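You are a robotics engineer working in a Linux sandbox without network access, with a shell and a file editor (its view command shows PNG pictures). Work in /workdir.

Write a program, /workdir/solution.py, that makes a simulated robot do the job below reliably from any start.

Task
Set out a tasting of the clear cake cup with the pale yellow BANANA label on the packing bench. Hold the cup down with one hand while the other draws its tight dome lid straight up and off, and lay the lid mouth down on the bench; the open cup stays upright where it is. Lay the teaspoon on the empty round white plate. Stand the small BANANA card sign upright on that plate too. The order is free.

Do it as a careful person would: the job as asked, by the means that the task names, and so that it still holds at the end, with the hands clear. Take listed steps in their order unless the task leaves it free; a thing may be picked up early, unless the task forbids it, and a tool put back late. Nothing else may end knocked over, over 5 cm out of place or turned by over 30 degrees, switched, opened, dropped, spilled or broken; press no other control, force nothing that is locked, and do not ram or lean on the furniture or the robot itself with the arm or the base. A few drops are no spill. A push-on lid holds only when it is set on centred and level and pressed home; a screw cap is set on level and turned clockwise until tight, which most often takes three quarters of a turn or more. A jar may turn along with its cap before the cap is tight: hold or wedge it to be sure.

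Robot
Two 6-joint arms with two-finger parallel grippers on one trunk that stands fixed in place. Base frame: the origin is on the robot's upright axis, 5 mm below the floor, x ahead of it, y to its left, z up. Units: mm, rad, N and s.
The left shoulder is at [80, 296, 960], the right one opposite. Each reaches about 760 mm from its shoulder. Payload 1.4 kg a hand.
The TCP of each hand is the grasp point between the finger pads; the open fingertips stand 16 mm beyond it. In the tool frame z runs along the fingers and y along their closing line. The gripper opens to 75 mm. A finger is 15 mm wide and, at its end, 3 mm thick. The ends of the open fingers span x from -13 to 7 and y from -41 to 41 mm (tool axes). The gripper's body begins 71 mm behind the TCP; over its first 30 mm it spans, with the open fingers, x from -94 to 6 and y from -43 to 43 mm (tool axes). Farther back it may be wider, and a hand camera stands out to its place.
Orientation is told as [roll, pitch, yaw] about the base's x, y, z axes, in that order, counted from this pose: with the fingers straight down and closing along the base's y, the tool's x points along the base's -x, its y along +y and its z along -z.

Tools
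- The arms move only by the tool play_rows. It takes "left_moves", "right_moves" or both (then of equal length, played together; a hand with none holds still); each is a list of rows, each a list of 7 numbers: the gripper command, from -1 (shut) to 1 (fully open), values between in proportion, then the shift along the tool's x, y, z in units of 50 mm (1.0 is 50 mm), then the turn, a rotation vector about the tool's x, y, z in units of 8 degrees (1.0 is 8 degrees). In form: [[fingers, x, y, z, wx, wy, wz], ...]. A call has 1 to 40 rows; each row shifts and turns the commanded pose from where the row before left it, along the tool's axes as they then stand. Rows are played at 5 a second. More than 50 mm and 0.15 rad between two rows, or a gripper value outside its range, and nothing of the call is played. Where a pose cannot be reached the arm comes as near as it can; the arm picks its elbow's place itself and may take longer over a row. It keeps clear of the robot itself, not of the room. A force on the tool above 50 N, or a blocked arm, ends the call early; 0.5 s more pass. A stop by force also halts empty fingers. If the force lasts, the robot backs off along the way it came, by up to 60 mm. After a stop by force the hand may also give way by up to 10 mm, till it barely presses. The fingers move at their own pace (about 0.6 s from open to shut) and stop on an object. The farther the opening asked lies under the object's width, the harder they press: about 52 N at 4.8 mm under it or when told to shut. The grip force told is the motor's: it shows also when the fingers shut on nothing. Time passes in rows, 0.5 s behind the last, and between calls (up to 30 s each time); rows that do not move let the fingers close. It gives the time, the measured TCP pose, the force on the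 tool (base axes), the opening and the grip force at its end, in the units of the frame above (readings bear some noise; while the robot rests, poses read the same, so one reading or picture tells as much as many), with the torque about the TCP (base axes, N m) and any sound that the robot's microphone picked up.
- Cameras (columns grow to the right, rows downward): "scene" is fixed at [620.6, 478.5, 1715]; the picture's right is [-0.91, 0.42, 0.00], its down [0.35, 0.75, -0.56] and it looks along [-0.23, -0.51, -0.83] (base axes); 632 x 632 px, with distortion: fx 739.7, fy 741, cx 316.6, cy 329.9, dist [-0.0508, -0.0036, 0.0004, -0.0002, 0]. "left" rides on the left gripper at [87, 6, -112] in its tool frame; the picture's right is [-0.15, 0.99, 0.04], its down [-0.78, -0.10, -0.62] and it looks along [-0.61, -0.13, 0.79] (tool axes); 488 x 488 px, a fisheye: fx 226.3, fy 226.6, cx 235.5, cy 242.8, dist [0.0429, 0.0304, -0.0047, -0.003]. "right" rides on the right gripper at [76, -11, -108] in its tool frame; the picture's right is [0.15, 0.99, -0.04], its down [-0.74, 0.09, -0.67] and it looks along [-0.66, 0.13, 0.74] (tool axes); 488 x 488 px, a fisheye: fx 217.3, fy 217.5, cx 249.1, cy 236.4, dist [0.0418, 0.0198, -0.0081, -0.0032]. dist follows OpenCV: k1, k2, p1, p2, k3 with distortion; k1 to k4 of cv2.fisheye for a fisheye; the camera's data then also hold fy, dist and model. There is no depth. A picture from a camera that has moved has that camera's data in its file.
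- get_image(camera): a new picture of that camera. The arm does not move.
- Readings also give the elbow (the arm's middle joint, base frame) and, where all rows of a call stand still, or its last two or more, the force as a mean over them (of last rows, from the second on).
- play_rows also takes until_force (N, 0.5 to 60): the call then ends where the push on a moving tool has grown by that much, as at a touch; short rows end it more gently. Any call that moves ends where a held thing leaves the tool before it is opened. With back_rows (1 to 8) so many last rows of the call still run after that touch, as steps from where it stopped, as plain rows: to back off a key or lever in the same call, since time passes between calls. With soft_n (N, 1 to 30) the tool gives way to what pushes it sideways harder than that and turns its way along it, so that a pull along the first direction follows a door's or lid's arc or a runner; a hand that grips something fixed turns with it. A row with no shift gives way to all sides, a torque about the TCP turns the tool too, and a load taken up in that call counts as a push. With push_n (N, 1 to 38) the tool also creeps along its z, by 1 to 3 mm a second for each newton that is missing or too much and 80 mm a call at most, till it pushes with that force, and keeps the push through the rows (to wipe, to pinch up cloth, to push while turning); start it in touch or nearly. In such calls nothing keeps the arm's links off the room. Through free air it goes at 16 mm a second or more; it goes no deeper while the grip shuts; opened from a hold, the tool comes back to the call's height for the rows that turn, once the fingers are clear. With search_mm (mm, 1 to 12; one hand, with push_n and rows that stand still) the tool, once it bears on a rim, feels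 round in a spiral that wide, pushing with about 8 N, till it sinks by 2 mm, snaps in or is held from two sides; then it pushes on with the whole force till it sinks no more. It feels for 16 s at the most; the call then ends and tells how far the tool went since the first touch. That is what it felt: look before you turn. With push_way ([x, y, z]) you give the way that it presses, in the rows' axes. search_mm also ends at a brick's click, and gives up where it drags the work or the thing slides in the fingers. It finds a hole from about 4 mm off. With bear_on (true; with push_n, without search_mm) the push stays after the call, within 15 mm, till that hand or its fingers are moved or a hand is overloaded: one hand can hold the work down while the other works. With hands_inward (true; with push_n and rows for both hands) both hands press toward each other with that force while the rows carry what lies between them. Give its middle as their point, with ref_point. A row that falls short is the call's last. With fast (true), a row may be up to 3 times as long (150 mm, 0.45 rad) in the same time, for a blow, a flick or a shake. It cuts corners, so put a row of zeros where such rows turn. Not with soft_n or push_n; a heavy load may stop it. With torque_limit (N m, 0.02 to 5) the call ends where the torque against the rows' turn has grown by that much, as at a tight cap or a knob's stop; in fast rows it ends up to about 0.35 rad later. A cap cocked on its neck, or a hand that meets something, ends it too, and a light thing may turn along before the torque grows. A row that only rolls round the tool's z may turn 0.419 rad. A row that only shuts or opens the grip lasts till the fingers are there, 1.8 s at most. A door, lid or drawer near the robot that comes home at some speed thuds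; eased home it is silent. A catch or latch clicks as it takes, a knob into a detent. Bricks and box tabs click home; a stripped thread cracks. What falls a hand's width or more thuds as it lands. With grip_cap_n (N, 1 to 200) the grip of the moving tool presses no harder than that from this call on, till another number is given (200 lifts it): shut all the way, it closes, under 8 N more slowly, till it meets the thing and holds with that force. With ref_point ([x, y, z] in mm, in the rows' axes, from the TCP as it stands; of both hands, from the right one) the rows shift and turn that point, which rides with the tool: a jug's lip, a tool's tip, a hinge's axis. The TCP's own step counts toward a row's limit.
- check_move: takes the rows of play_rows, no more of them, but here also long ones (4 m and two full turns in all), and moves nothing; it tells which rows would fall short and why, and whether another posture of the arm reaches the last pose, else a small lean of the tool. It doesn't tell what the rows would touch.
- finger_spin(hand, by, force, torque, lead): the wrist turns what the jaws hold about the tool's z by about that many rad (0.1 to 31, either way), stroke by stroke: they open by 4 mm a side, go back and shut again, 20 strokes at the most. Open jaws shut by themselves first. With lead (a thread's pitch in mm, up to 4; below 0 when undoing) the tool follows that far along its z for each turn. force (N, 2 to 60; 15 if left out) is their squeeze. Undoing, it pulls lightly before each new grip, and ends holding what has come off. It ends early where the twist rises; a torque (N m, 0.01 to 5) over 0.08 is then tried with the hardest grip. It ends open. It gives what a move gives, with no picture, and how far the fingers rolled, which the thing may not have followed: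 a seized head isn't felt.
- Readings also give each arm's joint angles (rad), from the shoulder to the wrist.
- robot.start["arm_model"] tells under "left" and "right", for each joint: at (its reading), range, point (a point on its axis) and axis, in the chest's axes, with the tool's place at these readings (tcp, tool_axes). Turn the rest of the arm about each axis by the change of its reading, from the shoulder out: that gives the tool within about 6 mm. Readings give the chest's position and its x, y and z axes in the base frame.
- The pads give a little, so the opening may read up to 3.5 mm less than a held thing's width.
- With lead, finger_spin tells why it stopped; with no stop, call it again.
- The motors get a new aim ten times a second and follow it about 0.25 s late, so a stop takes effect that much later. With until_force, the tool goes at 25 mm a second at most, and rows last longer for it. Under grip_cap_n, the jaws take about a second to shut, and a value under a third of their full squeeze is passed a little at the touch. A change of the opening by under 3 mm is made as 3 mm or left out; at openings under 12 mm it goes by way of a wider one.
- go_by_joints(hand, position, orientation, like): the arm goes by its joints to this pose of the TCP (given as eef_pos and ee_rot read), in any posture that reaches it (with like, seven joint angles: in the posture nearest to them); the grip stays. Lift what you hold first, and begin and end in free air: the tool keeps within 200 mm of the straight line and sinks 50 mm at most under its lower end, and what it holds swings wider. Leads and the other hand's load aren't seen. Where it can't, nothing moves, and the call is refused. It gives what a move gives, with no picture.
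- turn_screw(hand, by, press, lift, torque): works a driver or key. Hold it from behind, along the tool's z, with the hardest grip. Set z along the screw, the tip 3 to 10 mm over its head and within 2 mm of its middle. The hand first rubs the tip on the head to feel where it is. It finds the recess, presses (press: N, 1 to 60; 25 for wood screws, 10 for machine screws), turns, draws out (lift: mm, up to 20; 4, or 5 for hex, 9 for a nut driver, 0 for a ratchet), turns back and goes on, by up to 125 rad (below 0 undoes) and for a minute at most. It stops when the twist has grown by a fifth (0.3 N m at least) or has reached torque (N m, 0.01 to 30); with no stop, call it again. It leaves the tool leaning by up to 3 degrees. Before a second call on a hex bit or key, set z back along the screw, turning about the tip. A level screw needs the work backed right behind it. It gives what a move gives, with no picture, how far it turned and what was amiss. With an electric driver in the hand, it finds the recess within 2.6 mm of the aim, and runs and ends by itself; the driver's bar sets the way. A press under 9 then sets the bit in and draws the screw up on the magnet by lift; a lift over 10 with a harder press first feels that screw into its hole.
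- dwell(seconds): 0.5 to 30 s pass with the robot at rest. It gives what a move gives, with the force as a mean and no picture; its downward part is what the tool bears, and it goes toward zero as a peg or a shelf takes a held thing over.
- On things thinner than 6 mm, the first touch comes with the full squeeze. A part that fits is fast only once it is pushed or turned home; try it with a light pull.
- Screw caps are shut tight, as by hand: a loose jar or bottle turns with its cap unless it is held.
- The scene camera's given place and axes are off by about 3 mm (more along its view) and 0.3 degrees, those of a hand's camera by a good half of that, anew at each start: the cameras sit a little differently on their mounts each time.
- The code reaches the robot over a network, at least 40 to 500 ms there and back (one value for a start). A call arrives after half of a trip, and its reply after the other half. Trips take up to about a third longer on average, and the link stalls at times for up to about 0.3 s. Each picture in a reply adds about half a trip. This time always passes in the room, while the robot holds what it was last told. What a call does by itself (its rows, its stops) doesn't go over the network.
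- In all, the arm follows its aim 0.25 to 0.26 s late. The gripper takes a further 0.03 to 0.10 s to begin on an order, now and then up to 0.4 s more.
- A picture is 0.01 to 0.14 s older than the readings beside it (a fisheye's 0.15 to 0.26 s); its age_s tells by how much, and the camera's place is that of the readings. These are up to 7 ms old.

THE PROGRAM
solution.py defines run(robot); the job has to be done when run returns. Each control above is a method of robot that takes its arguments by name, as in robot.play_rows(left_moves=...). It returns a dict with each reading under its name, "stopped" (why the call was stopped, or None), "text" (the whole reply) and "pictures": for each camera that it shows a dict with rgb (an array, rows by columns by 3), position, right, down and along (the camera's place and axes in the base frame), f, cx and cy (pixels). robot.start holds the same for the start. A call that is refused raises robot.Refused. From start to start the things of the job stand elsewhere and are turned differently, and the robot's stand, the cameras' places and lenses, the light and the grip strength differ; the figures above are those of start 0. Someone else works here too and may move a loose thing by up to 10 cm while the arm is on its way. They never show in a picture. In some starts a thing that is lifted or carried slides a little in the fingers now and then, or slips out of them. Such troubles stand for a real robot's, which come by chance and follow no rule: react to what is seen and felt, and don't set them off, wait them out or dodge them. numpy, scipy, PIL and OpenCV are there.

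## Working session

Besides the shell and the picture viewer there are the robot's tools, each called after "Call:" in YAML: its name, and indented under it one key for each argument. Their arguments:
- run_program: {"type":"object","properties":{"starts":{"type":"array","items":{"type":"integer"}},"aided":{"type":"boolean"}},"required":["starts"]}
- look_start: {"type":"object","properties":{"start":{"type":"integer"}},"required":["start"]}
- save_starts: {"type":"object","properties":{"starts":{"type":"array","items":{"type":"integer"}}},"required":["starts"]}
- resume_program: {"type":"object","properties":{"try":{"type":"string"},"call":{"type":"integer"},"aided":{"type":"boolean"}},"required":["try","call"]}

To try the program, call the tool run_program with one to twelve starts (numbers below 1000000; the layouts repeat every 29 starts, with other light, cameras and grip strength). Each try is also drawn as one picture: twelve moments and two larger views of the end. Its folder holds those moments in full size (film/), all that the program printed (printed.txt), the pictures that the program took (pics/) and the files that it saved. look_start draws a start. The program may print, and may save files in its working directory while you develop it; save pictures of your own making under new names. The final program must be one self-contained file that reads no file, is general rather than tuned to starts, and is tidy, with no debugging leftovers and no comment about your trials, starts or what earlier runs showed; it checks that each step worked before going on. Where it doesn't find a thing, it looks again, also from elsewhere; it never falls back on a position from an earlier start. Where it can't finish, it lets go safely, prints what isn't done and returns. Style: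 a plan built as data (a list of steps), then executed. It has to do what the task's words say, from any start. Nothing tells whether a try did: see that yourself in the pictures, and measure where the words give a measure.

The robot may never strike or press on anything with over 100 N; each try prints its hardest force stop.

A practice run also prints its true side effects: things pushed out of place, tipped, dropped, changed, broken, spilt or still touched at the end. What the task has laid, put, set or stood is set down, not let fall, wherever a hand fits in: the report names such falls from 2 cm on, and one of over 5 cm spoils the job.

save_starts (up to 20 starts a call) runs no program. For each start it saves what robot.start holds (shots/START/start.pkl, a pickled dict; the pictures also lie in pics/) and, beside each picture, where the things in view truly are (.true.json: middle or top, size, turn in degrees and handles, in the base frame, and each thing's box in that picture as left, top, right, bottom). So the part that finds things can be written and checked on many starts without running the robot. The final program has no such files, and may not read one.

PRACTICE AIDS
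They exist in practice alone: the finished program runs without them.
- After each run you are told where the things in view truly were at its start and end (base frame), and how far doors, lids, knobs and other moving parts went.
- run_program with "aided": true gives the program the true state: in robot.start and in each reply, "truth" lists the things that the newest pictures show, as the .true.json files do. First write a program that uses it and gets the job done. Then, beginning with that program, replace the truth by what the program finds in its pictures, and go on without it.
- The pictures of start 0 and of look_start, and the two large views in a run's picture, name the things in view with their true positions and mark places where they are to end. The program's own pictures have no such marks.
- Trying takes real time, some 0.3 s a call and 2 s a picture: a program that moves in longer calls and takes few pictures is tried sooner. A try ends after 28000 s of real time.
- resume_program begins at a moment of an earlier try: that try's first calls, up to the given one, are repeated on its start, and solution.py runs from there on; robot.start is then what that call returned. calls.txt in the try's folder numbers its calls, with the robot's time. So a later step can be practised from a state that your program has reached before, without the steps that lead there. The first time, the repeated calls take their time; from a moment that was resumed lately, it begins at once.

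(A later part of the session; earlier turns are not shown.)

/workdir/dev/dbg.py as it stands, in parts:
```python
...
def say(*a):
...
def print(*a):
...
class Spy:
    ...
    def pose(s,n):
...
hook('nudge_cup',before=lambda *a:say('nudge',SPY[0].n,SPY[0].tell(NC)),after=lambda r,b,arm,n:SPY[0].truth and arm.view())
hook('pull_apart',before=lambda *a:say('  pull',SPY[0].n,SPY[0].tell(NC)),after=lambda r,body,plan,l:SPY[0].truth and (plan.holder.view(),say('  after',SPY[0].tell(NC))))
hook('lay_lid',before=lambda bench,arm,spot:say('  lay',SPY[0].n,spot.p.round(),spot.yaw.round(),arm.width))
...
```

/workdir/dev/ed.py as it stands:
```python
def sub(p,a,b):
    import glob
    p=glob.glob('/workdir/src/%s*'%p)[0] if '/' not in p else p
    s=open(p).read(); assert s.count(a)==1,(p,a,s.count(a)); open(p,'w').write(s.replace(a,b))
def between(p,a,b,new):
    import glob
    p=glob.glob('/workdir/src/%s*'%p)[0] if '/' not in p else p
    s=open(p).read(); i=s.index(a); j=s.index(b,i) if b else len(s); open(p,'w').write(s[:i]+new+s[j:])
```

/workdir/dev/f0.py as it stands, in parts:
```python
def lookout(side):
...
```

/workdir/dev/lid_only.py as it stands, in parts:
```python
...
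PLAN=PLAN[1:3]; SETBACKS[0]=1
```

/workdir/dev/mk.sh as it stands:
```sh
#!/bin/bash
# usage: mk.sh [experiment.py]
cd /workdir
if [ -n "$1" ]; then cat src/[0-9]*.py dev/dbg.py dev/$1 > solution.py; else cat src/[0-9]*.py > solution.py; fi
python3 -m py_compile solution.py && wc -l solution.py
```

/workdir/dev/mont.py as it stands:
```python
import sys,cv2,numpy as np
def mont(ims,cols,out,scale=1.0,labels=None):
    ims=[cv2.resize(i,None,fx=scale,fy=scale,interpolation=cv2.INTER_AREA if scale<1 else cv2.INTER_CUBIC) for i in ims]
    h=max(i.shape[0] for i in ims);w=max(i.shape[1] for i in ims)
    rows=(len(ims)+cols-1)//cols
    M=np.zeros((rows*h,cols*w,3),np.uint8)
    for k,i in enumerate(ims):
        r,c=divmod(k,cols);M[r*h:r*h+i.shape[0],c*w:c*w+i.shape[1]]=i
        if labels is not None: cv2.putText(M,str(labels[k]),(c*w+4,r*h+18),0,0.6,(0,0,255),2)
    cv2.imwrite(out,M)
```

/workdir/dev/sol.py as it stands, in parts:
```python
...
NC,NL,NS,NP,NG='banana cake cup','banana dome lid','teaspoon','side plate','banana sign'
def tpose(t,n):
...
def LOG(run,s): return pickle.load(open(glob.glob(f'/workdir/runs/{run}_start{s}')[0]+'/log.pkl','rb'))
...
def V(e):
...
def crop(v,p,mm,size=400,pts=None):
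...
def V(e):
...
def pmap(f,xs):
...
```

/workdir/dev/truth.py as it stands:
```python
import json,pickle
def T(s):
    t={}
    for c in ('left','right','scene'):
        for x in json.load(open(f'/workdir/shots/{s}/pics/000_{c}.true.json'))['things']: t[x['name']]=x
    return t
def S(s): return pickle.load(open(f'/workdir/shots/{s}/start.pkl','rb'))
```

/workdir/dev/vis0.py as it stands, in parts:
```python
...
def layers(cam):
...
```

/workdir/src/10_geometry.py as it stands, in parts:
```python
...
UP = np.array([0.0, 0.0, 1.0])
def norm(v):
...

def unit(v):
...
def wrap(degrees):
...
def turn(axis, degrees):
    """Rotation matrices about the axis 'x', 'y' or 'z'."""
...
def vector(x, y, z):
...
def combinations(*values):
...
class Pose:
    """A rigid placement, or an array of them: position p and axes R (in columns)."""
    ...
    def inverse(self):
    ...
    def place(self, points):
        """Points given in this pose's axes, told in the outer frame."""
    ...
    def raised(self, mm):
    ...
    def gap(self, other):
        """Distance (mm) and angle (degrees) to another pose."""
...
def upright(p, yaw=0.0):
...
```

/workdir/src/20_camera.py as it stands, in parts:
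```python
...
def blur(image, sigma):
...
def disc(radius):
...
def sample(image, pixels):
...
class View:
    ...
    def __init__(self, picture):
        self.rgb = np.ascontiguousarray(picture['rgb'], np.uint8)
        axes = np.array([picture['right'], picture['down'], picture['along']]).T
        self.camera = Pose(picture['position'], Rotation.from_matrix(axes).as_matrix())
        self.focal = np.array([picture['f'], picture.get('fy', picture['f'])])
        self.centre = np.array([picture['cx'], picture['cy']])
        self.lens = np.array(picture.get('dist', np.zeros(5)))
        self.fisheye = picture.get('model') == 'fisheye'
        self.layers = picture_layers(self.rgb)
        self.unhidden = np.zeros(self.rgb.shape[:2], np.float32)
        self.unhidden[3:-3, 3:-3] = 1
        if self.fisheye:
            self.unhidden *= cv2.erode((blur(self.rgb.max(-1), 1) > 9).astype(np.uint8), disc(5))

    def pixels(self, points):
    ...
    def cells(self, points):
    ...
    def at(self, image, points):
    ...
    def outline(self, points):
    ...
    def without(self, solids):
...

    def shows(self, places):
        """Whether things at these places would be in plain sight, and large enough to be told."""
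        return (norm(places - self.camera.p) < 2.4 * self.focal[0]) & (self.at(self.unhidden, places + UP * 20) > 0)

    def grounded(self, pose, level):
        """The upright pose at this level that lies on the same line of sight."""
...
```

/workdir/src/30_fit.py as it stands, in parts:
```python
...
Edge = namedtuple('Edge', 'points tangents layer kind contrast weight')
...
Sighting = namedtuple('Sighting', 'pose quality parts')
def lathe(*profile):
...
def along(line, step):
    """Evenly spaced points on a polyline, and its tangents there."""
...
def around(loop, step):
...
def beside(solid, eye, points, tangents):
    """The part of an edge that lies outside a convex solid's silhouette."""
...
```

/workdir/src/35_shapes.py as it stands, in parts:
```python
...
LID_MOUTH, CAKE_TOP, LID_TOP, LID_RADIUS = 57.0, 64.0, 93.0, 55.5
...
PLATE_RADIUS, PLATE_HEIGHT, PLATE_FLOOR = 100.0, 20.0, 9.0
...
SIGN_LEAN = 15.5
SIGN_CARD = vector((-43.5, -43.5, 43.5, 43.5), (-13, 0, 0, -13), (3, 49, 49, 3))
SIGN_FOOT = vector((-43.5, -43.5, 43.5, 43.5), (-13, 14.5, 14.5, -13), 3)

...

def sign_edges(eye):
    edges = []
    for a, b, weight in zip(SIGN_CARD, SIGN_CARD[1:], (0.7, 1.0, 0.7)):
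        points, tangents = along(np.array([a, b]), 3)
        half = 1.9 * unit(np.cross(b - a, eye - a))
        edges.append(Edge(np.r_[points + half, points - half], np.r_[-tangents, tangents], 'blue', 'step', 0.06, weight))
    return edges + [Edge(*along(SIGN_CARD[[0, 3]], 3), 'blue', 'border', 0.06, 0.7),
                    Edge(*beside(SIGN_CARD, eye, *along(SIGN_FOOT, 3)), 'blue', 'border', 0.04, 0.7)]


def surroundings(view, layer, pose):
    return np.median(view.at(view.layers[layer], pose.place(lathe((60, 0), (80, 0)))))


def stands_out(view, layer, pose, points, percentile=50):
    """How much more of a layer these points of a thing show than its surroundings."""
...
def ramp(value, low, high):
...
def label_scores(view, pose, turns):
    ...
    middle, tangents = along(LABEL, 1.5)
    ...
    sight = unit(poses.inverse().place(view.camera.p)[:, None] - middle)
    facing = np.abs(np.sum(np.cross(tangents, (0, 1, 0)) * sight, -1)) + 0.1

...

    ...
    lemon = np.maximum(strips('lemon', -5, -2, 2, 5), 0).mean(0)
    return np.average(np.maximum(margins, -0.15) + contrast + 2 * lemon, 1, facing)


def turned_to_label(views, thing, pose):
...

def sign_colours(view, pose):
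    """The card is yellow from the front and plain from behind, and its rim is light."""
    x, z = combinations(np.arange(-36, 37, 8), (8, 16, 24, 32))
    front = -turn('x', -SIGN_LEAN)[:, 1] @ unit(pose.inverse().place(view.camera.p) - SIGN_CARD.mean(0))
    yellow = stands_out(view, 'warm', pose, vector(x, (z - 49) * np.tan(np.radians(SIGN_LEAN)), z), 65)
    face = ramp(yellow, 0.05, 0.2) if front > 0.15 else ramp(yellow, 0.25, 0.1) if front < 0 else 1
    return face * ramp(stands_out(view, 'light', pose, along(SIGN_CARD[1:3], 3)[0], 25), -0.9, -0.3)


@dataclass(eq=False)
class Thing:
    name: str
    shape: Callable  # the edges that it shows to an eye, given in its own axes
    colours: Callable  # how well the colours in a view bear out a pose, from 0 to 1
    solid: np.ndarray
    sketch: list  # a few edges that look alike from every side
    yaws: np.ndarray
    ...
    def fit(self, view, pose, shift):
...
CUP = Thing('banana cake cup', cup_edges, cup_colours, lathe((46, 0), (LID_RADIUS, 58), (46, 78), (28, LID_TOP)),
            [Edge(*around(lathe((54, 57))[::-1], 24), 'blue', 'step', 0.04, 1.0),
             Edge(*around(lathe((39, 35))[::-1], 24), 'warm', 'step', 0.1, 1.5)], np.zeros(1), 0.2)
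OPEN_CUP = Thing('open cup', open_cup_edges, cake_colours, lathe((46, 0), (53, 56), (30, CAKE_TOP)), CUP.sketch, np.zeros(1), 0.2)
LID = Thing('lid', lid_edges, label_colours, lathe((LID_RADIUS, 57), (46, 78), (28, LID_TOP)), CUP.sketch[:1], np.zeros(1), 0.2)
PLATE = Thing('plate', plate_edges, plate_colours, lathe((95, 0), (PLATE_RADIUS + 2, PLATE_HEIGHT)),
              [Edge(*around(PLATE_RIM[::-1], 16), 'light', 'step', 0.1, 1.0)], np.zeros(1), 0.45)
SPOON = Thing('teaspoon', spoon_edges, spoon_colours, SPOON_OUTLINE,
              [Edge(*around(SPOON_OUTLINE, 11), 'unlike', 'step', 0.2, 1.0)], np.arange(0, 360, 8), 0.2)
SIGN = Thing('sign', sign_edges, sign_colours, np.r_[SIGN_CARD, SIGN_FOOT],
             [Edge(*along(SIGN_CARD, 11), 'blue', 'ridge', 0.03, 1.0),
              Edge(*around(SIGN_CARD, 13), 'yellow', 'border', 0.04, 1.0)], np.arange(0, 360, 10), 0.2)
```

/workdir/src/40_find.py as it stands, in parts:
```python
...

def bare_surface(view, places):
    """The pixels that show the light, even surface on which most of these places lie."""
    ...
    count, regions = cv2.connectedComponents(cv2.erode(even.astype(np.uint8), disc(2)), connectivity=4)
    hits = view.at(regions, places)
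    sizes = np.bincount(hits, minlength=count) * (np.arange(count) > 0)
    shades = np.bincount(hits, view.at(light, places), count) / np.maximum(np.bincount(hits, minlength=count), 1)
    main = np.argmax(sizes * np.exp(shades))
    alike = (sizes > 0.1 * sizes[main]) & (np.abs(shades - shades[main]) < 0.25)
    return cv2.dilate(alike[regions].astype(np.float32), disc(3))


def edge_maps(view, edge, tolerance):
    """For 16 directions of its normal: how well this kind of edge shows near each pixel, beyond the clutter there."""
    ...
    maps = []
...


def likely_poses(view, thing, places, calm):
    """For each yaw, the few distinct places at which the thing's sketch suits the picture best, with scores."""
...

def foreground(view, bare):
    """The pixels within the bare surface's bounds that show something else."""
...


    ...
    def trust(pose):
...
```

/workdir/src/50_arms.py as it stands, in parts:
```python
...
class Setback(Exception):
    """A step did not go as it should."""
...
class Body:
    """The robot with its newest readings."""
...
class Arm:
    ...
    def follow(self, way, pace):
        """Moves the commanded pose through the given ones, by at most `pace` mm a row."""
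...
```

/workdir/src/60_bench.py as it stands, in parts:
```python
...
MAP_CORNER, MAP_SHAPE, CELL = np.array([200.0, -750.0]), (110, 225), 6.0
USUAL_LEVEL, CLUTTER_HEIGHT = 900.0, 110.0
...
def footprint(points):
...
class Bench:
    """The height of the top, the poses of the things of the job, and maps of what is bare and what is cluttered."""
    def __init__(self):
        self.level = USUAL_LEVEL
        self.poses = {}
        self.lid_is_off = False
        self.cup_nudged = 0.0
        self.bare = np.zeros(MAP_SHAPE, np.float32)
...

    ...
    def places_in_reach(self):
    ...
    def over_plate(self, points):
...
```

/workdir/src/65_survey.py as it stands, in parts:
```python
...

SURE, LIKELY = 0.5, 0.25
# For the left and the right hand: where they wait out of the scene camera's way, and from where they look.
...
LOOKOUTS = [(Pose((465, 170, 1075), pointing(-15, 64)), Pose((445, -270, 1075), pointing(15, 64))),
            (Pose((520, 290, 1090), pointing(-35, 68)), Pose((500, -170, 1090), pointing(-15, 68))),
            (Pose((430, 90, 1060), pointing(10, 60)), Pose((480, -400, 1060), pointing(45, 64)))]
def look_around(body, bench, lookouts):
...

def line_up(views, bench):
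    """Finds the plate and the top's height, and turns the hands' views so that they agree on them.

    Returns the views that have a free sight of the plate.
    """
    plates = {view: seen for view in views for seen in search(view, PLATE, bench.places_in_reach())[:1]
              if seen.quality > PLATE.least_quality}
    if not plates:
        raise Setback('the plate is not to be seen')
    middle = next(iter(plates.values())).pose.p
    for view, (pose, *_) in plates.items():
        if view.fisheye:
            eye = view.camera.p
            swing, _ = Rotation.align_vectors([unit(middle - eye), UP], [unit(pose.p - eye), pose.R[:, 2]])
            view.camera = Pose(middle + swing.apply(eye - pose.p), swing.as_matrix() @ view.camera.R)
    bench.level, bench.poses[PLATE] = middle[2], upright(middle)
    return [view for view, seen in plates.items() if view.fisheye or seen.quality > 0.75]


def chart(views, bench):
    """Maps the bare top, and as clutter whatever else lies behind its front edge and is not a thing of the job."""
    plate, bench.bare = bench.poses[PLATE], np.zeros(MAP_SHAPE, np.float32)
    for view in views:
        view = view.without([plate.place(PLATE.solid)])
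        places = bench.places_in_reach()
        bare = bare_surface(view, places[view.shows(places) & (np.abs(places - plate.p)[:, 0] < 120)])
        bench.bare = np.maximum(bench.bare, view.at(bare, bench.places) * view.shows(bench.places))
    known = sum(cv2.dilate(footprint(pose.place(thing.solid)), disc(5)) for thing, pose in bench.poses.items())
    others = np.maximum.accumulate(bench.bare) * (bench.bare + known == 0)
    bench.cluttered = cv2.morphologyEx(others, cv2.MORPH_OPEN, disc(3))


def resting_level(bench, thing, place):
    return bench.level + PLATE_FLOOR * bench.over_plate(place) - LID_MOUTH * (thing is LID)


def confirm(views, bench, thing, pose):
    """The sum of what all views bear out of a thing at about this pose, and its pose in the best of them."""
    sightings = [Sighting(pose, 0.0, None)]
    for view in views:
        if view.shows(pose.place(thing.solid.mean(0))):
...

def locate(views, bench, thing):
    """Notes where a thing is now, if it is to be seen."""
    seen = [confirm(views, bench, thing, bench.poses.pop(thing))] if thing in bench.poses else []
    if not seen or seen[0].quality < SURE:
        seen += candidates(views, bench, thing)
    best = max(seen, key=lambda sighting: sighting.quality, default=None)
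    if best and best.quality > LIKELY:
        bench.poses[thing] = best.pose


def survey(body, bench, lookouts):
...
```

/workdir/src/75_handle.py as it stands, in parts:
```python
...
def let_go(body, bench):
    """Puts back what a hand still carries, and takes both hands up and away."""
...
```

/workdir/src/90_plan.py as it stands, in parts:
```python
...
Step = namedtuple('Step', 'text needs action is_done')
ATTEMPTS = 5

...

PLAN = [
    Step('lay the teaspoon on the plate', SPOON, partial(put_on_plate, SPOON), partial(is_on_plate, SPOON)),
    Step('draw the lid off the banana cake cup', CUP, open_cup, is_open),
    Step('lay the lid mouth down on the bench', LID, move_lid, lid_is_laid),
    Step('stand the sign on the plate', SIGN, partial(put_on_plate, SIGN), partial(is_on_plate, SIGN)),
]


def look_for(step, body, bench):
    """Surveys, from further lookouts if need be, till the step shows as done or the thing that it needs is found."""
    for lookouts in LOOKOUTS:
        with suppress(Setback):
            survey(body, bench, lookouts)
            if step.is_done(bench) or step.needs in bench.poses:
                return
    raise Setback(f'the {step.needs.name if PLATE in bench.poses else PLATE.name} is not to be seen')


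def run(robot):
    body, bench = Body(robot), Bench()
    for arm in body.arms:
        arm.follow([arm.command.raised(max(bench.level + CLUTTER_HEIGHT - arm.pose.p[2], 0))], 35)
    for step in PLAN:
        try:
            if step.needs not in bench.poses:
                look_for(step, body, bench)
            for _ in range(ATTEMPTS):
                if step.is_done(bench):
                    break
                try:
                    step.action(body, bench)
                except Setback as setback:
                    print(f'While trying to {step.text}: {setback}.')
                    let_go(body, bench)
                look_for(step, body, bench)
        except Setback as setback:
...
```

```bash
cd /workdir && cat > dev/o2.py <<'E'
exec(open('/workdir/dev/sol.py').read())
ims=[];lab=[]
for a in eval(sys.argv[1]):
    L=LOG(*a); ks=[i for i,e in enumerate(L) if e['cam']=='scene'][:3]
    for e in [L[ks[0]]]+[L[k+2] for k in ks]:
        v=V(e); T=tpose(L[ks[0]+2]['truth'],NG); ims.append(crop(v,T.p+UP*20,90,160)); lab.append('%d %d'%(a[1],norm(T.p-v.camera.p)))
mont(ims,8,'/workdir/dev/z.png',1,lab)
E
python3 dev/o2.py "[('041',s) for s in (23,7,15,18,14,3)]+[('040',6),('042',16),('040',10),('040',7)]"
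```

```text
(no output)
```

View /workdir/dev/z.png

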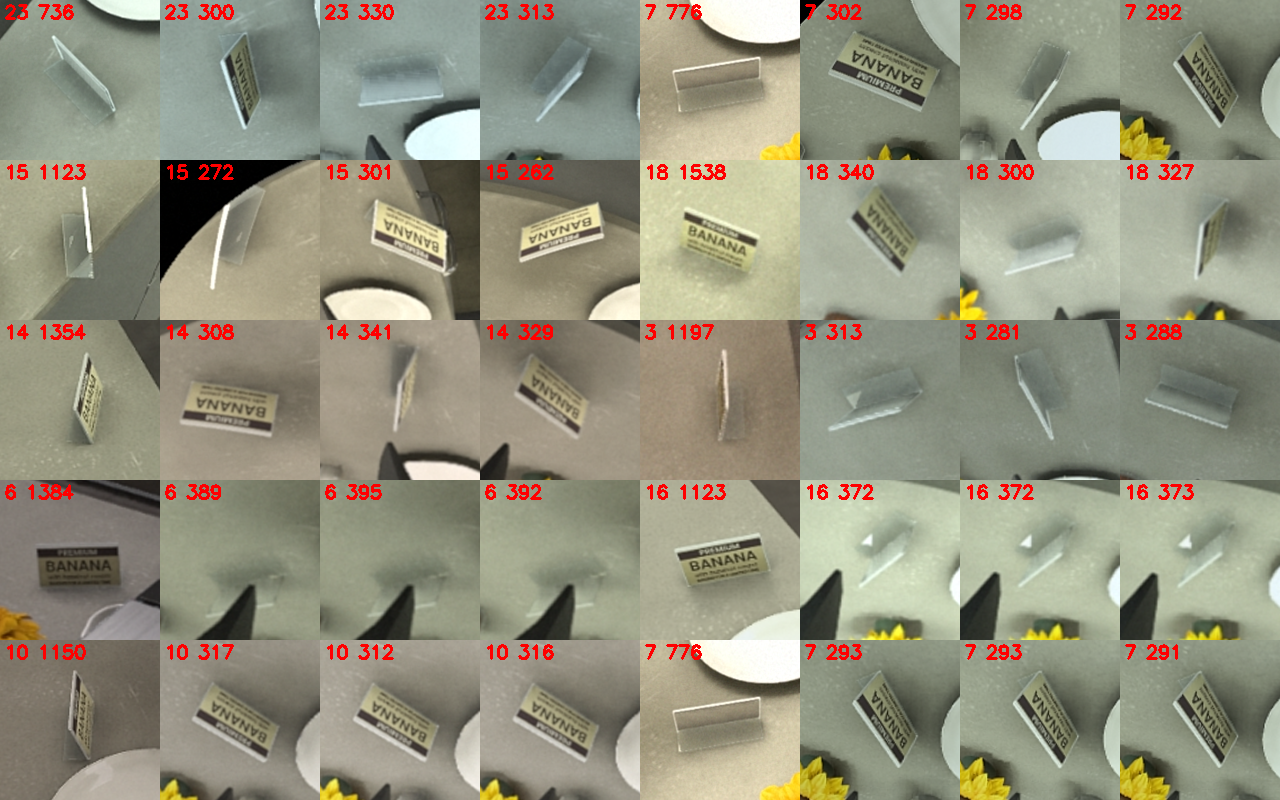

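```bash
cd /workdir && cat > dev/o3.py <<'E'
exec(open('/workdir/dev/sol.py').read())
ims=[];lab=[]
for a,j in [(('041',7),2),(('041',14),2),(('041',15),5),(('041',18),0),(('042',16),0),(('040',6),0),(('040',10),2),(('041',15),8)]:
    L=LOG(*a); k=[i for i,e in enumerate(L) if e['cam']=='scene'][0]; e=L[k+j]; v=V(e); T=tpose(L[k+2]['truth'],NG)
    s=SIGN.fit(v,T,8); s=SIGN.fit(v,s.pose,4)
    x,z=np.meshgrid(np.arange(-55,55,1/3),np.arange(60,-6,-1/3)); P=s.pose.place(vector(x,(z-49)*np.tan(np.radians(SIGN_LEAN)),z).reshape(-1,3))
    im=sample(v.rgb[...,::-1].copy(),v.pixels(P).reshape(x.shape+(2,)))
    for zz in range(0,60,10): im[(60-zz)*3,:25]=(0,0,255)
    for xx in (-40,0,40): im[:20,(xx+55)*3]=(0,0,255)
    ims.append(im); lab.append('  %d %.2f'%(a[1],s.quality)); print(L[k+2]['truth'][NG]['size'],s.parts.round(2))
mont(ims,4,'/workdir/dev/z.png',1,lab)
E
python3 dev/o3.py
```

```text
[91.0, 30.0, 51.0] [0.3 0.4 0.2 0.5 0. ]
[91.0, 30.0, 51.0] [0.4 0.5 0.2 0.5 0. ]
[87.0, 28.0, 49.0] [0.5 0.5 0.7 0.7 0.3]
[87.0, 28.0, 49.0] [0.2 0.4 0.2 0.4 0. ]
[89.0, 29.0, 50.0] [0.4 0.7 0.4 0.7 0. ]
[89.0, 29.0, 50.0] [0.4 0.4 0.3 0.5 0. ]
[89.0, 29.0, 50.0] [0.6 0.5 0.4 0.6 0. ]
[87.0, 28.0, 49.0] [0.3 0.6 0.3 0.6 0.8]
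```

View /workdir/dev/z.png

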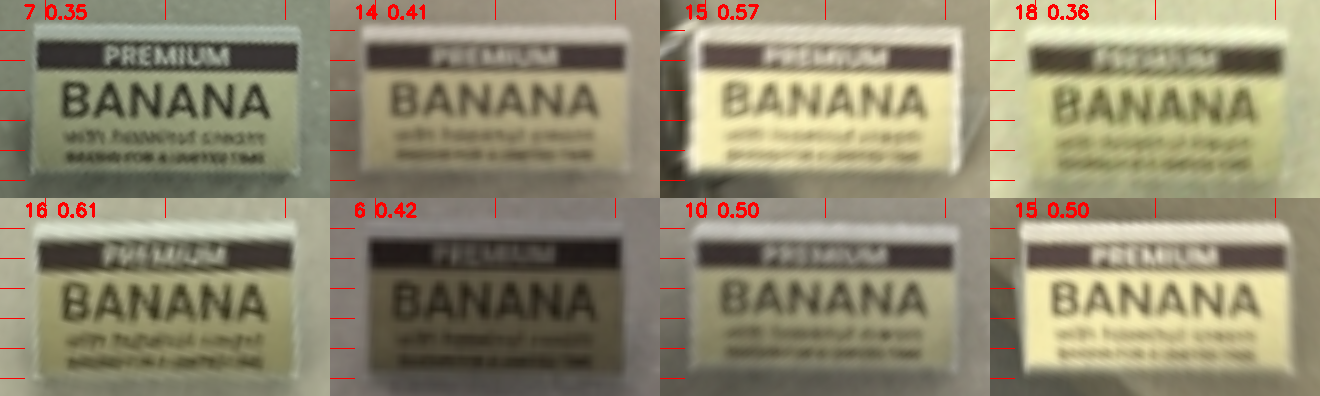

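```bash
cd /workdir && cp -r src dev/src_ctx7 && cat > /tmp/e.py <<'E'
exec(open('/workdir/dev/ed.py').read())
sub('35',"SIGN_FOOT = ","SIGN_BAND = vector((-42, 42, 42, -42), (-3.5, -3.5, -0.8, -0.8), (36.5, 36.5, 46, 46))\nSIGN_FOOT = ")
between('35',"def sign_edges","def surroundings",'''def facing(eye):
    """The cosine between the card's front and the way to the eye."""
    return turn('x', -SIGN_LEAN)[:, 1] @ unit(SIGN_CARD.mean(0) - eye)


def sign_edges(eye):
    edges = [Edge(*along(SIGN_CARD[[0, 3]], 3), 'blue', 'border', 0.06, 0.7),
             Edge(*beside(SIGN_CARD, eye, *along(SIGN_FOOT, 3)), 'blue', 'border', 0.04, 0.7)]
    for a, b, weight in zip(SIGN_CARD, SIGN_CARD[1:], (0.7, 1.0, 0.7)):
        points, tangents = along(np.array([a, b]), 3)
        half = 1.9 * unit(np.cross(b - a, eye - a))
        edges.append(Edge(np.r_[points + half, points - half], np.r_[-tangents, tangents], 'blue', 'step', 0.06, weight))
    if facing(eye) > 0.3:
        edges.append(Edge(*around(SIGN_BAND, 3), 'green', 'step', 0.2, 1.0))
    return edges


''')
sub('35',"    facing = np.abs(np.sum(np.cross(tangents","    frontal = np.abs(np.sum(np.cross(tangents")
sub('35',"+ 2 * lemon, 1, facing)","+ 2 * lemon, 1, frontal)")
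between('35',"def sign_colours","@dataclass",'''def sign_colours(view, pose):
    """From the front the card is yellow under a dark band; from behind it is plain. Its rim is light."""
    def field(*heights):
        x, z = combinations(np.arange(-36, 37, 8), heights)
        return vector(x, (z - 49) * np.tan(np.radians(SIGN_LEAN)), z)

    yellow = stands_out(view, 'warm', pose, field(8, 16, 24, 32), 65)
    body, band = stands_out(view, 'green', pose, field(8, 16, 24, 32), 65), stands_out(view, 'green', pose, field(39, 43), 30)
    front = facing(pose.inverse().place(view.camera.p))
    if front > 0.3:
        return ramp(yellow, 0.03, 0.15) * ramp(body - band, 0.15, 0.4)
    plain = ramp(yellow, 0.25, 0.1) * ramp(band, -0.6, -0.3) if front < 0 else 1
    return plain * ramp(stands_out(view, 'light', pose, field(49), 25), -0.5, -0.1)


''')
sub('35',"Edge(*around(SIGN_CARD, 13), 'yellow', 'border', 0.04, 1.0)]","Edge(*around(SIGN_BAND, 11), 'green', 'step', 0.15, 1.0)]")

between('40',"def bare_surface","def edge_maps",'''def confined(view, seeds, places):
    """A view cut down to the even surface on which the seeds lie. It knows which of its pixels are bare."""
    light = blur(np.log(cv2.medianBlur(view.rgb, 5).mean(-1) + 12), 1)
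    even = (cv2.morphologyEx(light, cv2.MORPH_GRADIENT, disc(2)) < 0.085) & (view.unhidden > 0)
    count, regions = cv2.connectedComponents(cv2.erode(even.astype(np.uint8), disc(2)), connectivity=4)
    hits, real = view.at(regions, places), np.arange(count) > 0
    sizes = np.bincount(hits, minlength=count)
    shades = np.bincount(hits, view.at(light, places), count) / np.maximum(sizes, 1)
    main = np.argmax(real * np.bincount(view.at(regions, seeds), minlength=count))
    alike = real & (sizes > 0.1 * sizes[main]) & (np.abs(shades - shades[main]) < 0.25)
    view, bounds = copy(view), np.zeros_like(view.unhidden)
    view.bare = cv2.dilate(alike[regions].astype(np.float32), disc(3))
    if view.bare.any():
        cv2.fillConvexPoly(bounds, cv2.convexHull(cv2.findNonZero(view.bare)), 1)
    view.unhidden = view.unhidden * cv2.erode(bounds, disc(2))
    lines = cv2.morphologyEx(blur(view.layers['light'], 0.8), cv2.MORPH_GRADIENT, disc(1)) > 0.06
    view.foreground = np.argwhere(cv2.erode(view.unhidden, disc(3)) * (view.bare == 0) * lines)[:, ::-1]
    return view


''')
between('40',"def foreground",None,'''def trust(view, thing, pose):
    """Whether a pose has the thing's colours, and its outline covers the foreground near it; from 0 to 1."""
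    corners = view.outline(pose.place(thing.solid))[:, 0]
    outward = unit(np.roll(corners, -1, 0) - corners)[:, ::-1] * (1, -1)
    near = view.foreground[np.all((view.foreground > corners.min(0) - 25) & (view.foreground < corners.max(0) + 25), 1)]
    outside = (near @ outward.T - np.sum(corners * outward, 1)).max(1)
    return thing.colours(view, pose) * (np.sum(outside < 4) + 20) / (np.sum(outside < 25) + 20)


def examine(view, thing, pose, shift):
    seen = thing.fit(view, pose, shift)
    return seen._replace(quality=seen.quality * trust(view, thing, seen.pose))


def search(view, thing, places):
    """Sightings of a thing that may stand at any of these places, the best first."""
    places = places[view.shows(places)]
    ring = view.cells(places[:, None] + lathe((75, 10))[::3])
    calm = view.bare[ring].sum(1) / (view.unhidden[ring].sum(1) + 2)
    guesses = sorted(likely_poses(view, thing, places[calm > 0.25], np.minimum(calm[calm > 0.25], 1) ** 0.5),
                     key=lambda guess: -guess[0] * (trust(view, thing, guess[1]) + 0.1))
    return sorted((examine(view, thing, pose, 4) for _, pose in guesses[:10]), key=lambda seen: -seen.quality)
''')
sub('20',"        self.unhidden = np.zeros(self.rgb.shape[:2], np.float32)\n","        self.bare, self.foreground = np.ones(self.rgb.shape[:2], np.float32), np.zeros((0, 2))\n        self.unhidden = np.zeros_like(self.bare)\n")

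between('65',"def line_up",None,'''def line_up(views, bench):
    """Finds the plate, and at first the top's height; turns the hands' views so that they agree on them."""
    plates = {view: seen for view in views for seen in search(view, PLATE, bench.places_in_reach())[:1]
              if seen.quality > PLATE.least_quality}
    if not plates:
        raise Setback('the plate is not to be seen')
    best = max(plates, key=lambda view: plates[view].quality - 0.25 * view.fisheye)
    if PLATE not in bench.poses:
        bench.level = plates[best].pose.p[2]
    middle = best.grounded(plates[best].pose, bench.level).p
    bench.poses[PLATE] = upright(middle)
    for view, (pose, *_) in plates.items():
        eye = view.camera.p
        swing, _ = Rotation.align_vectors([unit(middle - eye), UP], [unit(pose.p - eye), pose.R[:, 2] if view.fisheye else UP])
        view.camera = Pose(middle + swing.apply(eye - pose.p), swing.as_matrix() @ view.camera.R)


def stage(view, bench, on_plate):
    """A view confined to the top or to the plate, with the known things on it masked, and the places there."""
    places = bench.places_in_reach()
    places = places[bench.over_plate(places) == on_plate]
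    view = view.without(pose.place(thing.solid) for thing, pose in bench.poses.items() if not (on_plate and thing is PLATE))
    places = places[view.shows(places)]
    return confined(view, places[norm(places - bench.poses[PLATE].p) < 1.6 * PLATE_RADIUS], places), places


def chart(views, bench):
    """Maps the bare top, and as clutter whatever else lies behind its front edge, bar the things of the job."""
    known = sum(cv2.dilate(footprint(pose.place(thing.solid)), disc(5)) for thing, pose in bench.poses.items())
    bare, seen, shaded = np.zeros((3, *MAP_SHAPE), bool)
    for view in views:
        in_sight = view.without(pose.place(thing.solid) for thing, pose in bench.poses.items()).shows(bench.places, 0)
        bare |= in_sight & (view.at(stage(view, bench, False)[0].bare, bench.places) > 0)
        seen |= in_sight
        shaded |= view.shows(bench.places, 0) & ~in_sight
    bench.bare = np.where(seen, bare, bench.bare)
    others = np.maximum.accumulate(bench.bare) * (bench.bare + known + (shaded & ~seen) == 0)
    bench.cluttered = cv2.morphologyEx(others, cv2.MORPH_OPEN, disc(4))


def resting_level(bench, thing, places):
    if thing is not LID:
        return bench.level + PLATE_FLOOR * bench.over_plate(places)
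    on_cup = norm((places - bench.poses.get(OPEN_CUP, Pose()).p)[..., :2]) < 45
    return bench.level - LID_MOUTH * ~on_cup


def confirm(views, bench, thing, pose):
    """The sum of what all views bear out of a thing at about this pose, and its pose in the best of them."""
    sightings = [Sighting(pose, 0.0, None)]
    for view in views:
        if view.shows(pose.place(thing.solid.mean(0)), 0):
            seen = examine(view, thing, pose, 7)
            sightings.append(Sighting(view.grounded(seen.pose, resting_level(bench, thing, pose.p)),
                                      max(seen.quality - CHANCE, 0), None))
    best = max(sightings, key=lambda seen: seen.quality)
    return best._replace(quality=sum(seen.quality for seen in sightings), parts=[round(s.quality, 2) for s in sightings[1:]])


def sightings(views, bench, thing):
    """Where a thing shows: where it was last, or else anywhere on the top or the plate in the three newest views."""
    last = bench.poses.pop(thing, None)
    stages = {on_plate: [stage(view, bench, on_plate) for view in views] for on_plate in (False, True)}

    def confirmed(pose):
        return confirm([view for view, _ in stages[bench.over_plate(pose.p)]], bench, thing, pose)

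    found = [confirmed(last)] if last else []
    if not found or found[0].quality < SURE:
        for view, places in stages[False][:3] + stages[True][:3]:
            places[:, 2] = resting_level(bench, thing, places)
            found += [confirmed(view.grounded(seen.pose, resting_level(bench, thing, seen.pose.p)))
                      for seen in search(view, thing, places)[:3] if seen.quality > CHANCE]
    return found


def survey(body, bench, wanted):
    """Brings what is known of the bench up to date, from further lookouts while a wanted thing doesn't show well."""
    views = []
    for lookouts in LOOKOUTS:
        with suppress(Setback):
            newest = look_around(body, bench, lookouts)
            line_up(newest, bench)
            views, doubtful = newest + [view for view in views if view.fisheye], False
            for thing in (*((OPEN_CUP, LID) if bench.lid_is_off else (CUP,)), SPOON, SIGN):
                best = max(sightings(views, bench, thing), key=lambda seen: seen.quality, default=Sighting(None, 0, None))
                if best.quality > LIKELY:
                    bench.poses[thing] = turned_to_label(views, thing, best.pose) if thing in (CUP, LID) else best.pose
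                doubtful |= thing in wanted and best.quality < SURE
            chart(views, bench)
            if not doubtful:
                return
''')
sub('65',"SURE, LIKELY = 0.5, 0.25","SURE, LIKELY, CHANCE = 0.45, 0.2, 0.08")
sub('20','''    def shows(self, places):
        """Whether things at these places would be in plain sight, and large enough to be told."""
        return (norm(places - self.camera.p) < 2.4 * self.focal[0]) & (self.at(self.unhidden, places + UP * 20) > 0)''','''    def shows(self, places, height=20):
        """Whether things at these places would be in plain sight, and large enough to be told."""
        return (norm(places - self.camera.p) < 2.4 * self.focal[0]) & (self.at(self.unhidden, places + UP * height) > 0)''')
E
python3 /tmp/e.py
cat > dev/m1.py <<'E'
import os; os.environ['OMP_NUM_THREADS']=os.environ['OPENBLAS_NUM_THREADS']='1'
exec(open('/workdir/dev/sol.py').read())
def one(a):
    L=LOG(*a[:2]); k=[i for i,e in enumerate(L) if e['cam']=='scene' and e['tag']=='survey'][a[2] if len(a)>2 else 0]; es=L[k:k+3]; views=[V(e) for e in es]; t=es[2]['truth']
    t0=time.time(); bench=Bench(); line_up(views,bench); o=['%s'%(a[1:],)]
    off=NL in t and norm(tpose(t,NL).p-tpose(t,NC).p)>20
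    for th,N in(*(((OPEN_CUP,NC),(LID,NL)) if off else ((CUP,NC),)),(SPOON,NS),(SIGN,NG)):
        S=sorted(sightings(views,bench,th),key=lambda x:-x.quality); T=tpose(t,N)
        ok=[norm((x.pose.p-T.p)[:2])<30 and(len(th.yaws)==1 or abs(wrap(x.pose.yaw-T.yaw))<18) for x in S]
        g=[x for x,k in zip(S,ok) if k]; b=[x for x,k in zip(S,ok) if not k]
        o.append((('%.2f e%d'%(g[0].quality,norm((g[0].pose.p-T.p)[:2]))) if g else 'NONE')+(' bad %.2f @%d'%(b[0].quality,norm((b[0].pose.p-T.p)[:2])) if b else '')+('' if ok[:1]==[True] else ' !!!'))
        if S: bench.poses[th]=S[0].pose
    print(' | '.join(o),'%.0fs'%(time.time()-t0),flush=True)
J=eval(sys.argv[1]); pmap(one,J)
E
time python3 dev/m1.py "[('041',s) for s in (23,7,15,18,14,3)]+[('040',6),('042',16),('040',10)]+[('041',s,-1) for s in (15,18,14,3)]+[('042',16,-1),('040',10,-1)]"
```

```text
(23,) | 0.81 e3 bad 0.00 @874 | 0.62 e3 bad 0.04 @181 | 0.95 e3 bad 0.09 @38 31s
(7,) | 0.88 e5 bad 0.00 @582 | 0.88 e7 bad 0.16 @260 | 0.94 e8 bad 0.01 @624 33s
(15,) | 0.39 e10 | 0.81 e14 bad 0.04 @231 | 0.93 e5 bad 0.40 @21 31s
(18,) | 0.56 e8 | 0.78 e13 bad 0.34 @115 | 0.28 e3 bad 0.26 @6 30s
(14,) | 0.71 e8 | 0.64 e4 bad 0.05 @150 | 0.60 e9 bad 0.62 @2 !!! 31s
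(3,) | 0.80 e5 bad 0.05 @773 | 0.48 e4 bad 0.03 @189 | 0.98 e6 bad 0.00 @147 31s
(6,) | 0.37 e6 | 0.59 e7 bad 0.05 @168 | NONE bad 0.10 @318 !!! 28s
(16,) | 0.71 e3 | 0.58 e0 bad 0.09 @390 | 0.73 e6 bad 0.28 @7 29s
(10,) | 0.57 e3 bad 0.00 @106 | 0.89 e5 bad 0.03 @219 | 0.77 e8 bad 0.51 @5 32s
(15, -1) | 0.82 e9 bad 0.31 @699 | 0.89 e2 bad 0.05 @237 | 0.74 e1 bad 0.00 @263 | 0.77 e5 bad 0.07 @260 35s
(18, -1) | 0.55 e8 bad 0.00 @856 | 0.58 e4 bad 0.01 @356 | 0.69 e0 bad 0.37 @39 | 0.33 e13 bad 0.10 @231 35s
(14, -1) | 0.97 e2 bad 0.28 @844 | 0.91 e2 bad 0.06 @212 | 0.38 e4 bad 0.34 @96 | 0.58 e6 bad 0.08 @129 34s
(3, -1) | 0.95 e14 bad 0.18 @718 | 0.69 e7 bad 0.10 @273 | 0.29 e8 bad 0.12 @291 | 1.10 e9 bad 0.83 @30 36s
(16, -1) | 0.86 e3 bad 0.00 @737 | 0.84 e3 bad 0.05 @388 | 0.48 e10 bad 0.57 @96 !!! | 0.57 e4 bad 0.19 @33 33s
(10, -1) | 0.94 e2 bad 0.17 @836 | 0.26 e13 | 0.64 e10 bad 0.08 @231 | 0.78 e8 bad 0.48 @5 33s
real	4m18.166s
user	7m52.217s
sys	0m5.396s
```

```bash
cd /workdir && cat > dev/o4.py <<'E'
exec(open('/workdir/dev/sol.py').read())
ims=[]
for a in eval(sys.argv[1]):
    L=LOG(*a[:2]); k=[i for i,e in enumerate(L) if e['cam']=='scene' and e['tag']=='survey'][a[2] if len(a)>2 else 0]; es=L[k:k+3]; views=[V(e) for e in es]; t=es[2]['truth']
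    bench=Bench(); line_up(views,bench)
    for v in views:
        s,_=stage(v,bench,False); im=v.rgb[...,::-1].astype(np.float32)*(0.45+0.55*s.unhidden[...,None]); im[...,1]+=35*s.bare*s.unhidden; im[s.foreground[:,1],s.foreground[:,0],2]+=90
        ims.append(cv2.resize(np.clip(im,0,255).astype(np.uint8),(420,420),interpolation=cv2.INTER_AREA))
mont(ims,3,'/workdir/dev/z.png')
E
python3 dev/o4.py "[('040',6),('041',15)]"
```

```text
(no output)
```

View /workdir/dev/z.png

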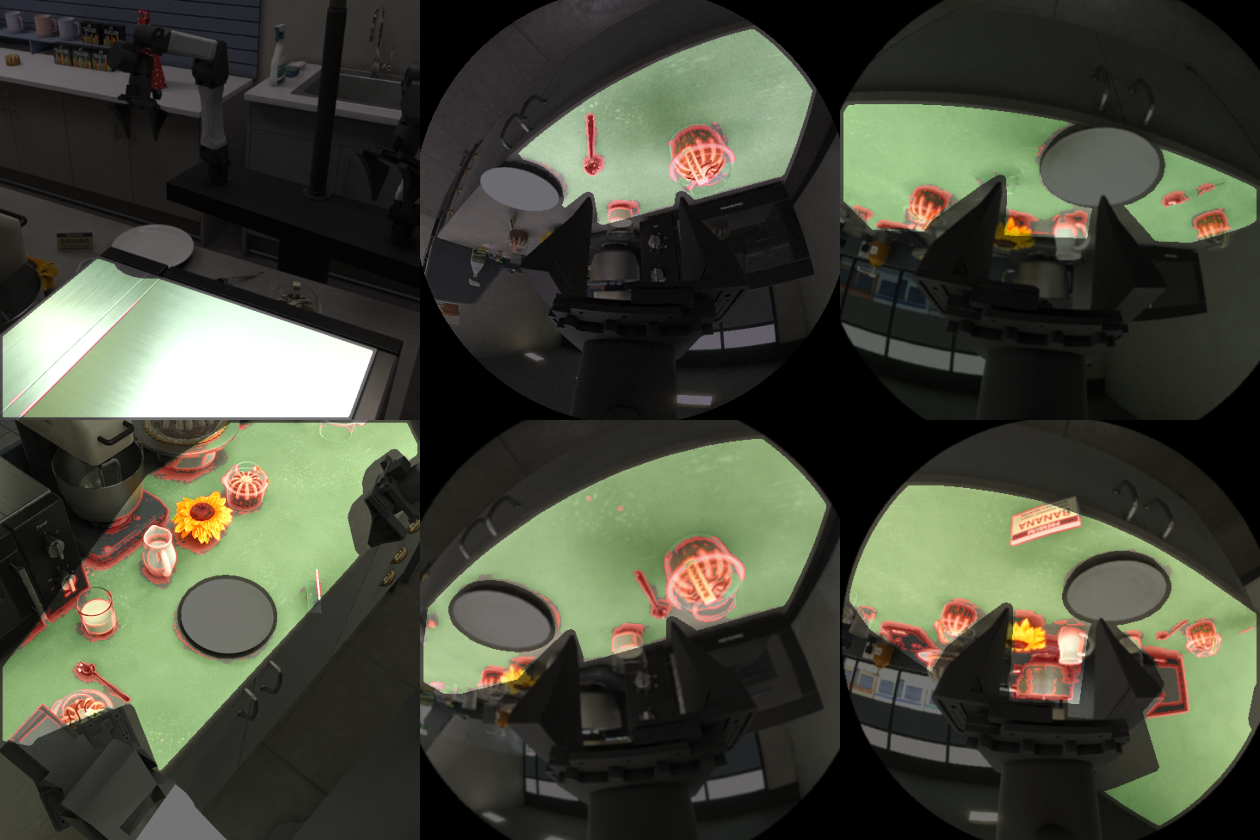

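```bash
cd /workdir && cat > /tmp/e.py <<'E'
exec(open('/workdir/dev/ed.py').read())
sub('40','''def confined(view, seeds, places):
    """A view cut down to the even surface on which the seeds lie. It knows which of its pixels are bare."""''','''def confined(view, places):
    """A view cut down to the even surface on which most of these places lie, with its bare pixels and the others."""''')
between('40',"    hits, real = ","    view, bounds","""    hits = view.at(regions, places)
    sizes = np.bincount(hits, minlength=count) * (np.arange(count) > 0)
    shades = np.bincount(hits, view.at(light, places), count) / np.maximum(sizes, 1)
    alike = (sizes > 0.1 * sizes.max()) & (np.abs(shades - shades[np.argmax(sizes)]) < 0.25)
""")
sub('65',"confined(view, places[norm(places - bench.poses[PLATE].p) < 1.6 * PLATE_RADIUS], places), places","confined(view, places[np.abs(places[:, 0] - bench.poses[PLATE].p[0] + 15) < 40]), places")
between('65',"def sightings","def survey",'''def lead(sightings):
    """The best sighting's pose, and how far it is ahead of those that disagree with it."""
    best = max(sightings, key=lambda seen: seen.quality, default=Sighting(None, 0, None))
    if best.quality < LIKELY:
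        return None, 0
    rivals = [seen.quality for seen in sightings if max(seen.pose.gap(best.pose)) > 25]
    return best.pose, best.quality - 0.8 * max(rivals, default=0)


def sightings(views, bench, thing):
    """Where a thing shows: where it was last, or else anywhere on the top or the plate in the three newest views."""
    last = bench.poses.pop(thing, None)
    stages = {on_plate: [stage(view, bench, on_plate) for view in views] for on_plate in (False, True)}

    def both_ways(pose):
        staged = [view for view, _ in stages[bench.over_plate(pose.p)]]
        return [confirm(staged, bench, thing, pose @ upright((0, 0, 0), yaw)) for yaw in (0, 180)[:1 + (thing is SIGN)]]

    found = both_ways(last) if last else []
    if lead(found)[1] < SURE:
        for view, places in stages[False][:3] + stages[True][:3]:
            places[:, 2] = resting_level(bench, thing, places)
            for seen in search(view, thing, places)[:3]:
                pose = view.grounded(seen.pose, resting_level(bench, thing, seen.pose.p))
                if seen.quality > CHANCE and all(max(pose.gap(other.pose)) > 6 for other in found):
                    found += both_ways(pose)
    return found


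''')
between('65',"                best = max(sightings(views","            chart(",'''                pose, certainty = lead(sightings(views, bench, thing))
                if pose:
                    bench.poses[thing] = turned_to_label(views, thing, pose) if thing in (CUP, LID) else pose
                doubtful |= thing in wanted and certainty < SURE
''')
sub('65',"SURE, LIKELY, CHANCE = 0.45, 0.2, 0.08","SURE, LIKELY, CHANCE = 0.3, 0.15, 0.08")
E
python3 /tmp/e.py; time python3 dev/m1.py "[('040',6),('041',18),('041',15),('041',14,-1)]"
```

```text
(6,) | 0.37 e6 | 0.62 e7 bad 0.20 @681 | 0.25 e11 bad 0.06 @210 29s
(18,) | 0.55 e8 | 0.78 e13 bad 0.34 @115 | 0.50 e17 bad 0.26 @6 29s
(15,) | 0.39 e10 | 0.81 e13 bad 0.04 @231 | 0.91 e1 bad 0.40 @21 29s
(14, -1) | 0.97 e2 bad 0.12 @809 | 0.91 e2 bad 0.06 @212 | NONE bad 0.23 @96 !!! | 0.52 e1 bad 0.16 @38 34s
real	1m3.719s
user	1m59.246s
sys	0m1.617s
```

```bash
cd /workdir && cat > /tmp/e.py <<'E'
exec(open('/workdir/dev/ed.py').read())
sub('65',"    return confined(view, places[np.abs(places[:, 0] - bench.poses[PLATE].p[0] + 15) < 40]), places","    abreast = np.abs(places[:, 0] - bench.poses[PLATE].p[0] + 15) < 40\n    return confined(view, places[abreast | on_plate]), places")
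sub('65',"    found = both_ways(last) if last else []\n","    found = both_ways(last) if last else []\n    found[:1] = [seen._replace(quality=1.3 * seen.quality + 0.05) for seen in found[:1]]\n")
between('65',"def survey",None,'''def survey(body, bench, wanted):
    """Brings what is known of the bench up to date, from further lookouts till one of the wanted things shows well."""
    views, bench.certain = [], set()
    for lookouts in LOOKOUTS:
        with suppress(Setback):
            newest = look_around(body, bench, lookouts)
            line_up(newest, bench)
            views = newest + [view for view in views if view.fisheye]
            for thing in (*((OPEN_CUP, LID) if bench.lid_is_off else (CUP,)), SPOON, SIGN):
                if thing not in bench.certain:
                    locate(views, bench, thing)
            chart(views, bench)
        if bench.certain & wanted:
            return
''')
sub('65',"def survey",'''def locate(views, bench, thing):
    pose, certainty = lead(sightings(views, bench, thing))
    say('    ', thing.name, round(certainty, 2)) if certainty < SURE + 0.1 else 0
    if pose:
        bench.poses[thing] = turned_to_label(views, thing, pose) if thing in (CUP, LID) else pose
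    if certainty >= SURE:
        bench.certain.add(thing)


def survey''')
sub('60',"        self.poses = {}\n","        self.poses = {}\n        self.certain = set()\n")
between('90',"Step = ","ATTEMPTS","Step = namedtuple('Step', 'text things action is_done')\n")
between('90',"PLAN = [",None,'''PLAN = [
    Step('lay the teaspoon on the plate', {SPOON}, partial(put_on_plate, SPOON), partial(is_on_plate, SPOON)),
    Step('draw the lid off the banana cake cup', {CUP, OPEN_CUP}, open_cup, is_open),
    Step('lay the lid mouth down on the bench', {LID}, move_lid, lid_is_laid),
    Step('stand the sign on the plate', {SIGN}, partial(put_on_plate, SIGN), partial(is_on_plate, SIGN)),
]


def carry_out(step, body, bench):
    """Acts and looks in turn, till the step shows as done."""
    if not step.things & bench.certain:
        survey(body, bench, step.things)
    for _ in range(ATTEMPTS):
        if step.is_done(bench):
            return
        if not step.things & bench.poses.keys():
            print(f'Cannot {step.text}: it is not to be seen from any lookout.')
            return
        try:
            step.action(body, bench)
        except Setback as setback:
            print(f'While trying to {step.text}: {setback}.')
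            let_go(body, bench)
        survey(body, bench, step.things)


def run(robot):
    body, bench = Body(robot), Bench()
    for arm in body.arms:
        arm.follow([arm.command.raised(max(bench.level + CLUTTER_HEIGHT - arm.pose.p[2], 0))], 35)
    for step in PLAN:
        carry_out(step, body, bench)
    for step in PLAN:
        print(f'{"Done" if step.is_done(bench) else "NOT done"}: {step.text}.')
''')
E
python3 /tmp/e.py; sed -i 's/after=lambda r,body,plan,l:/after=lambda r,body,plan:/' dev/dbg.py; bash dev/mk.sh none.py
```

```text
1571 solution.py
```

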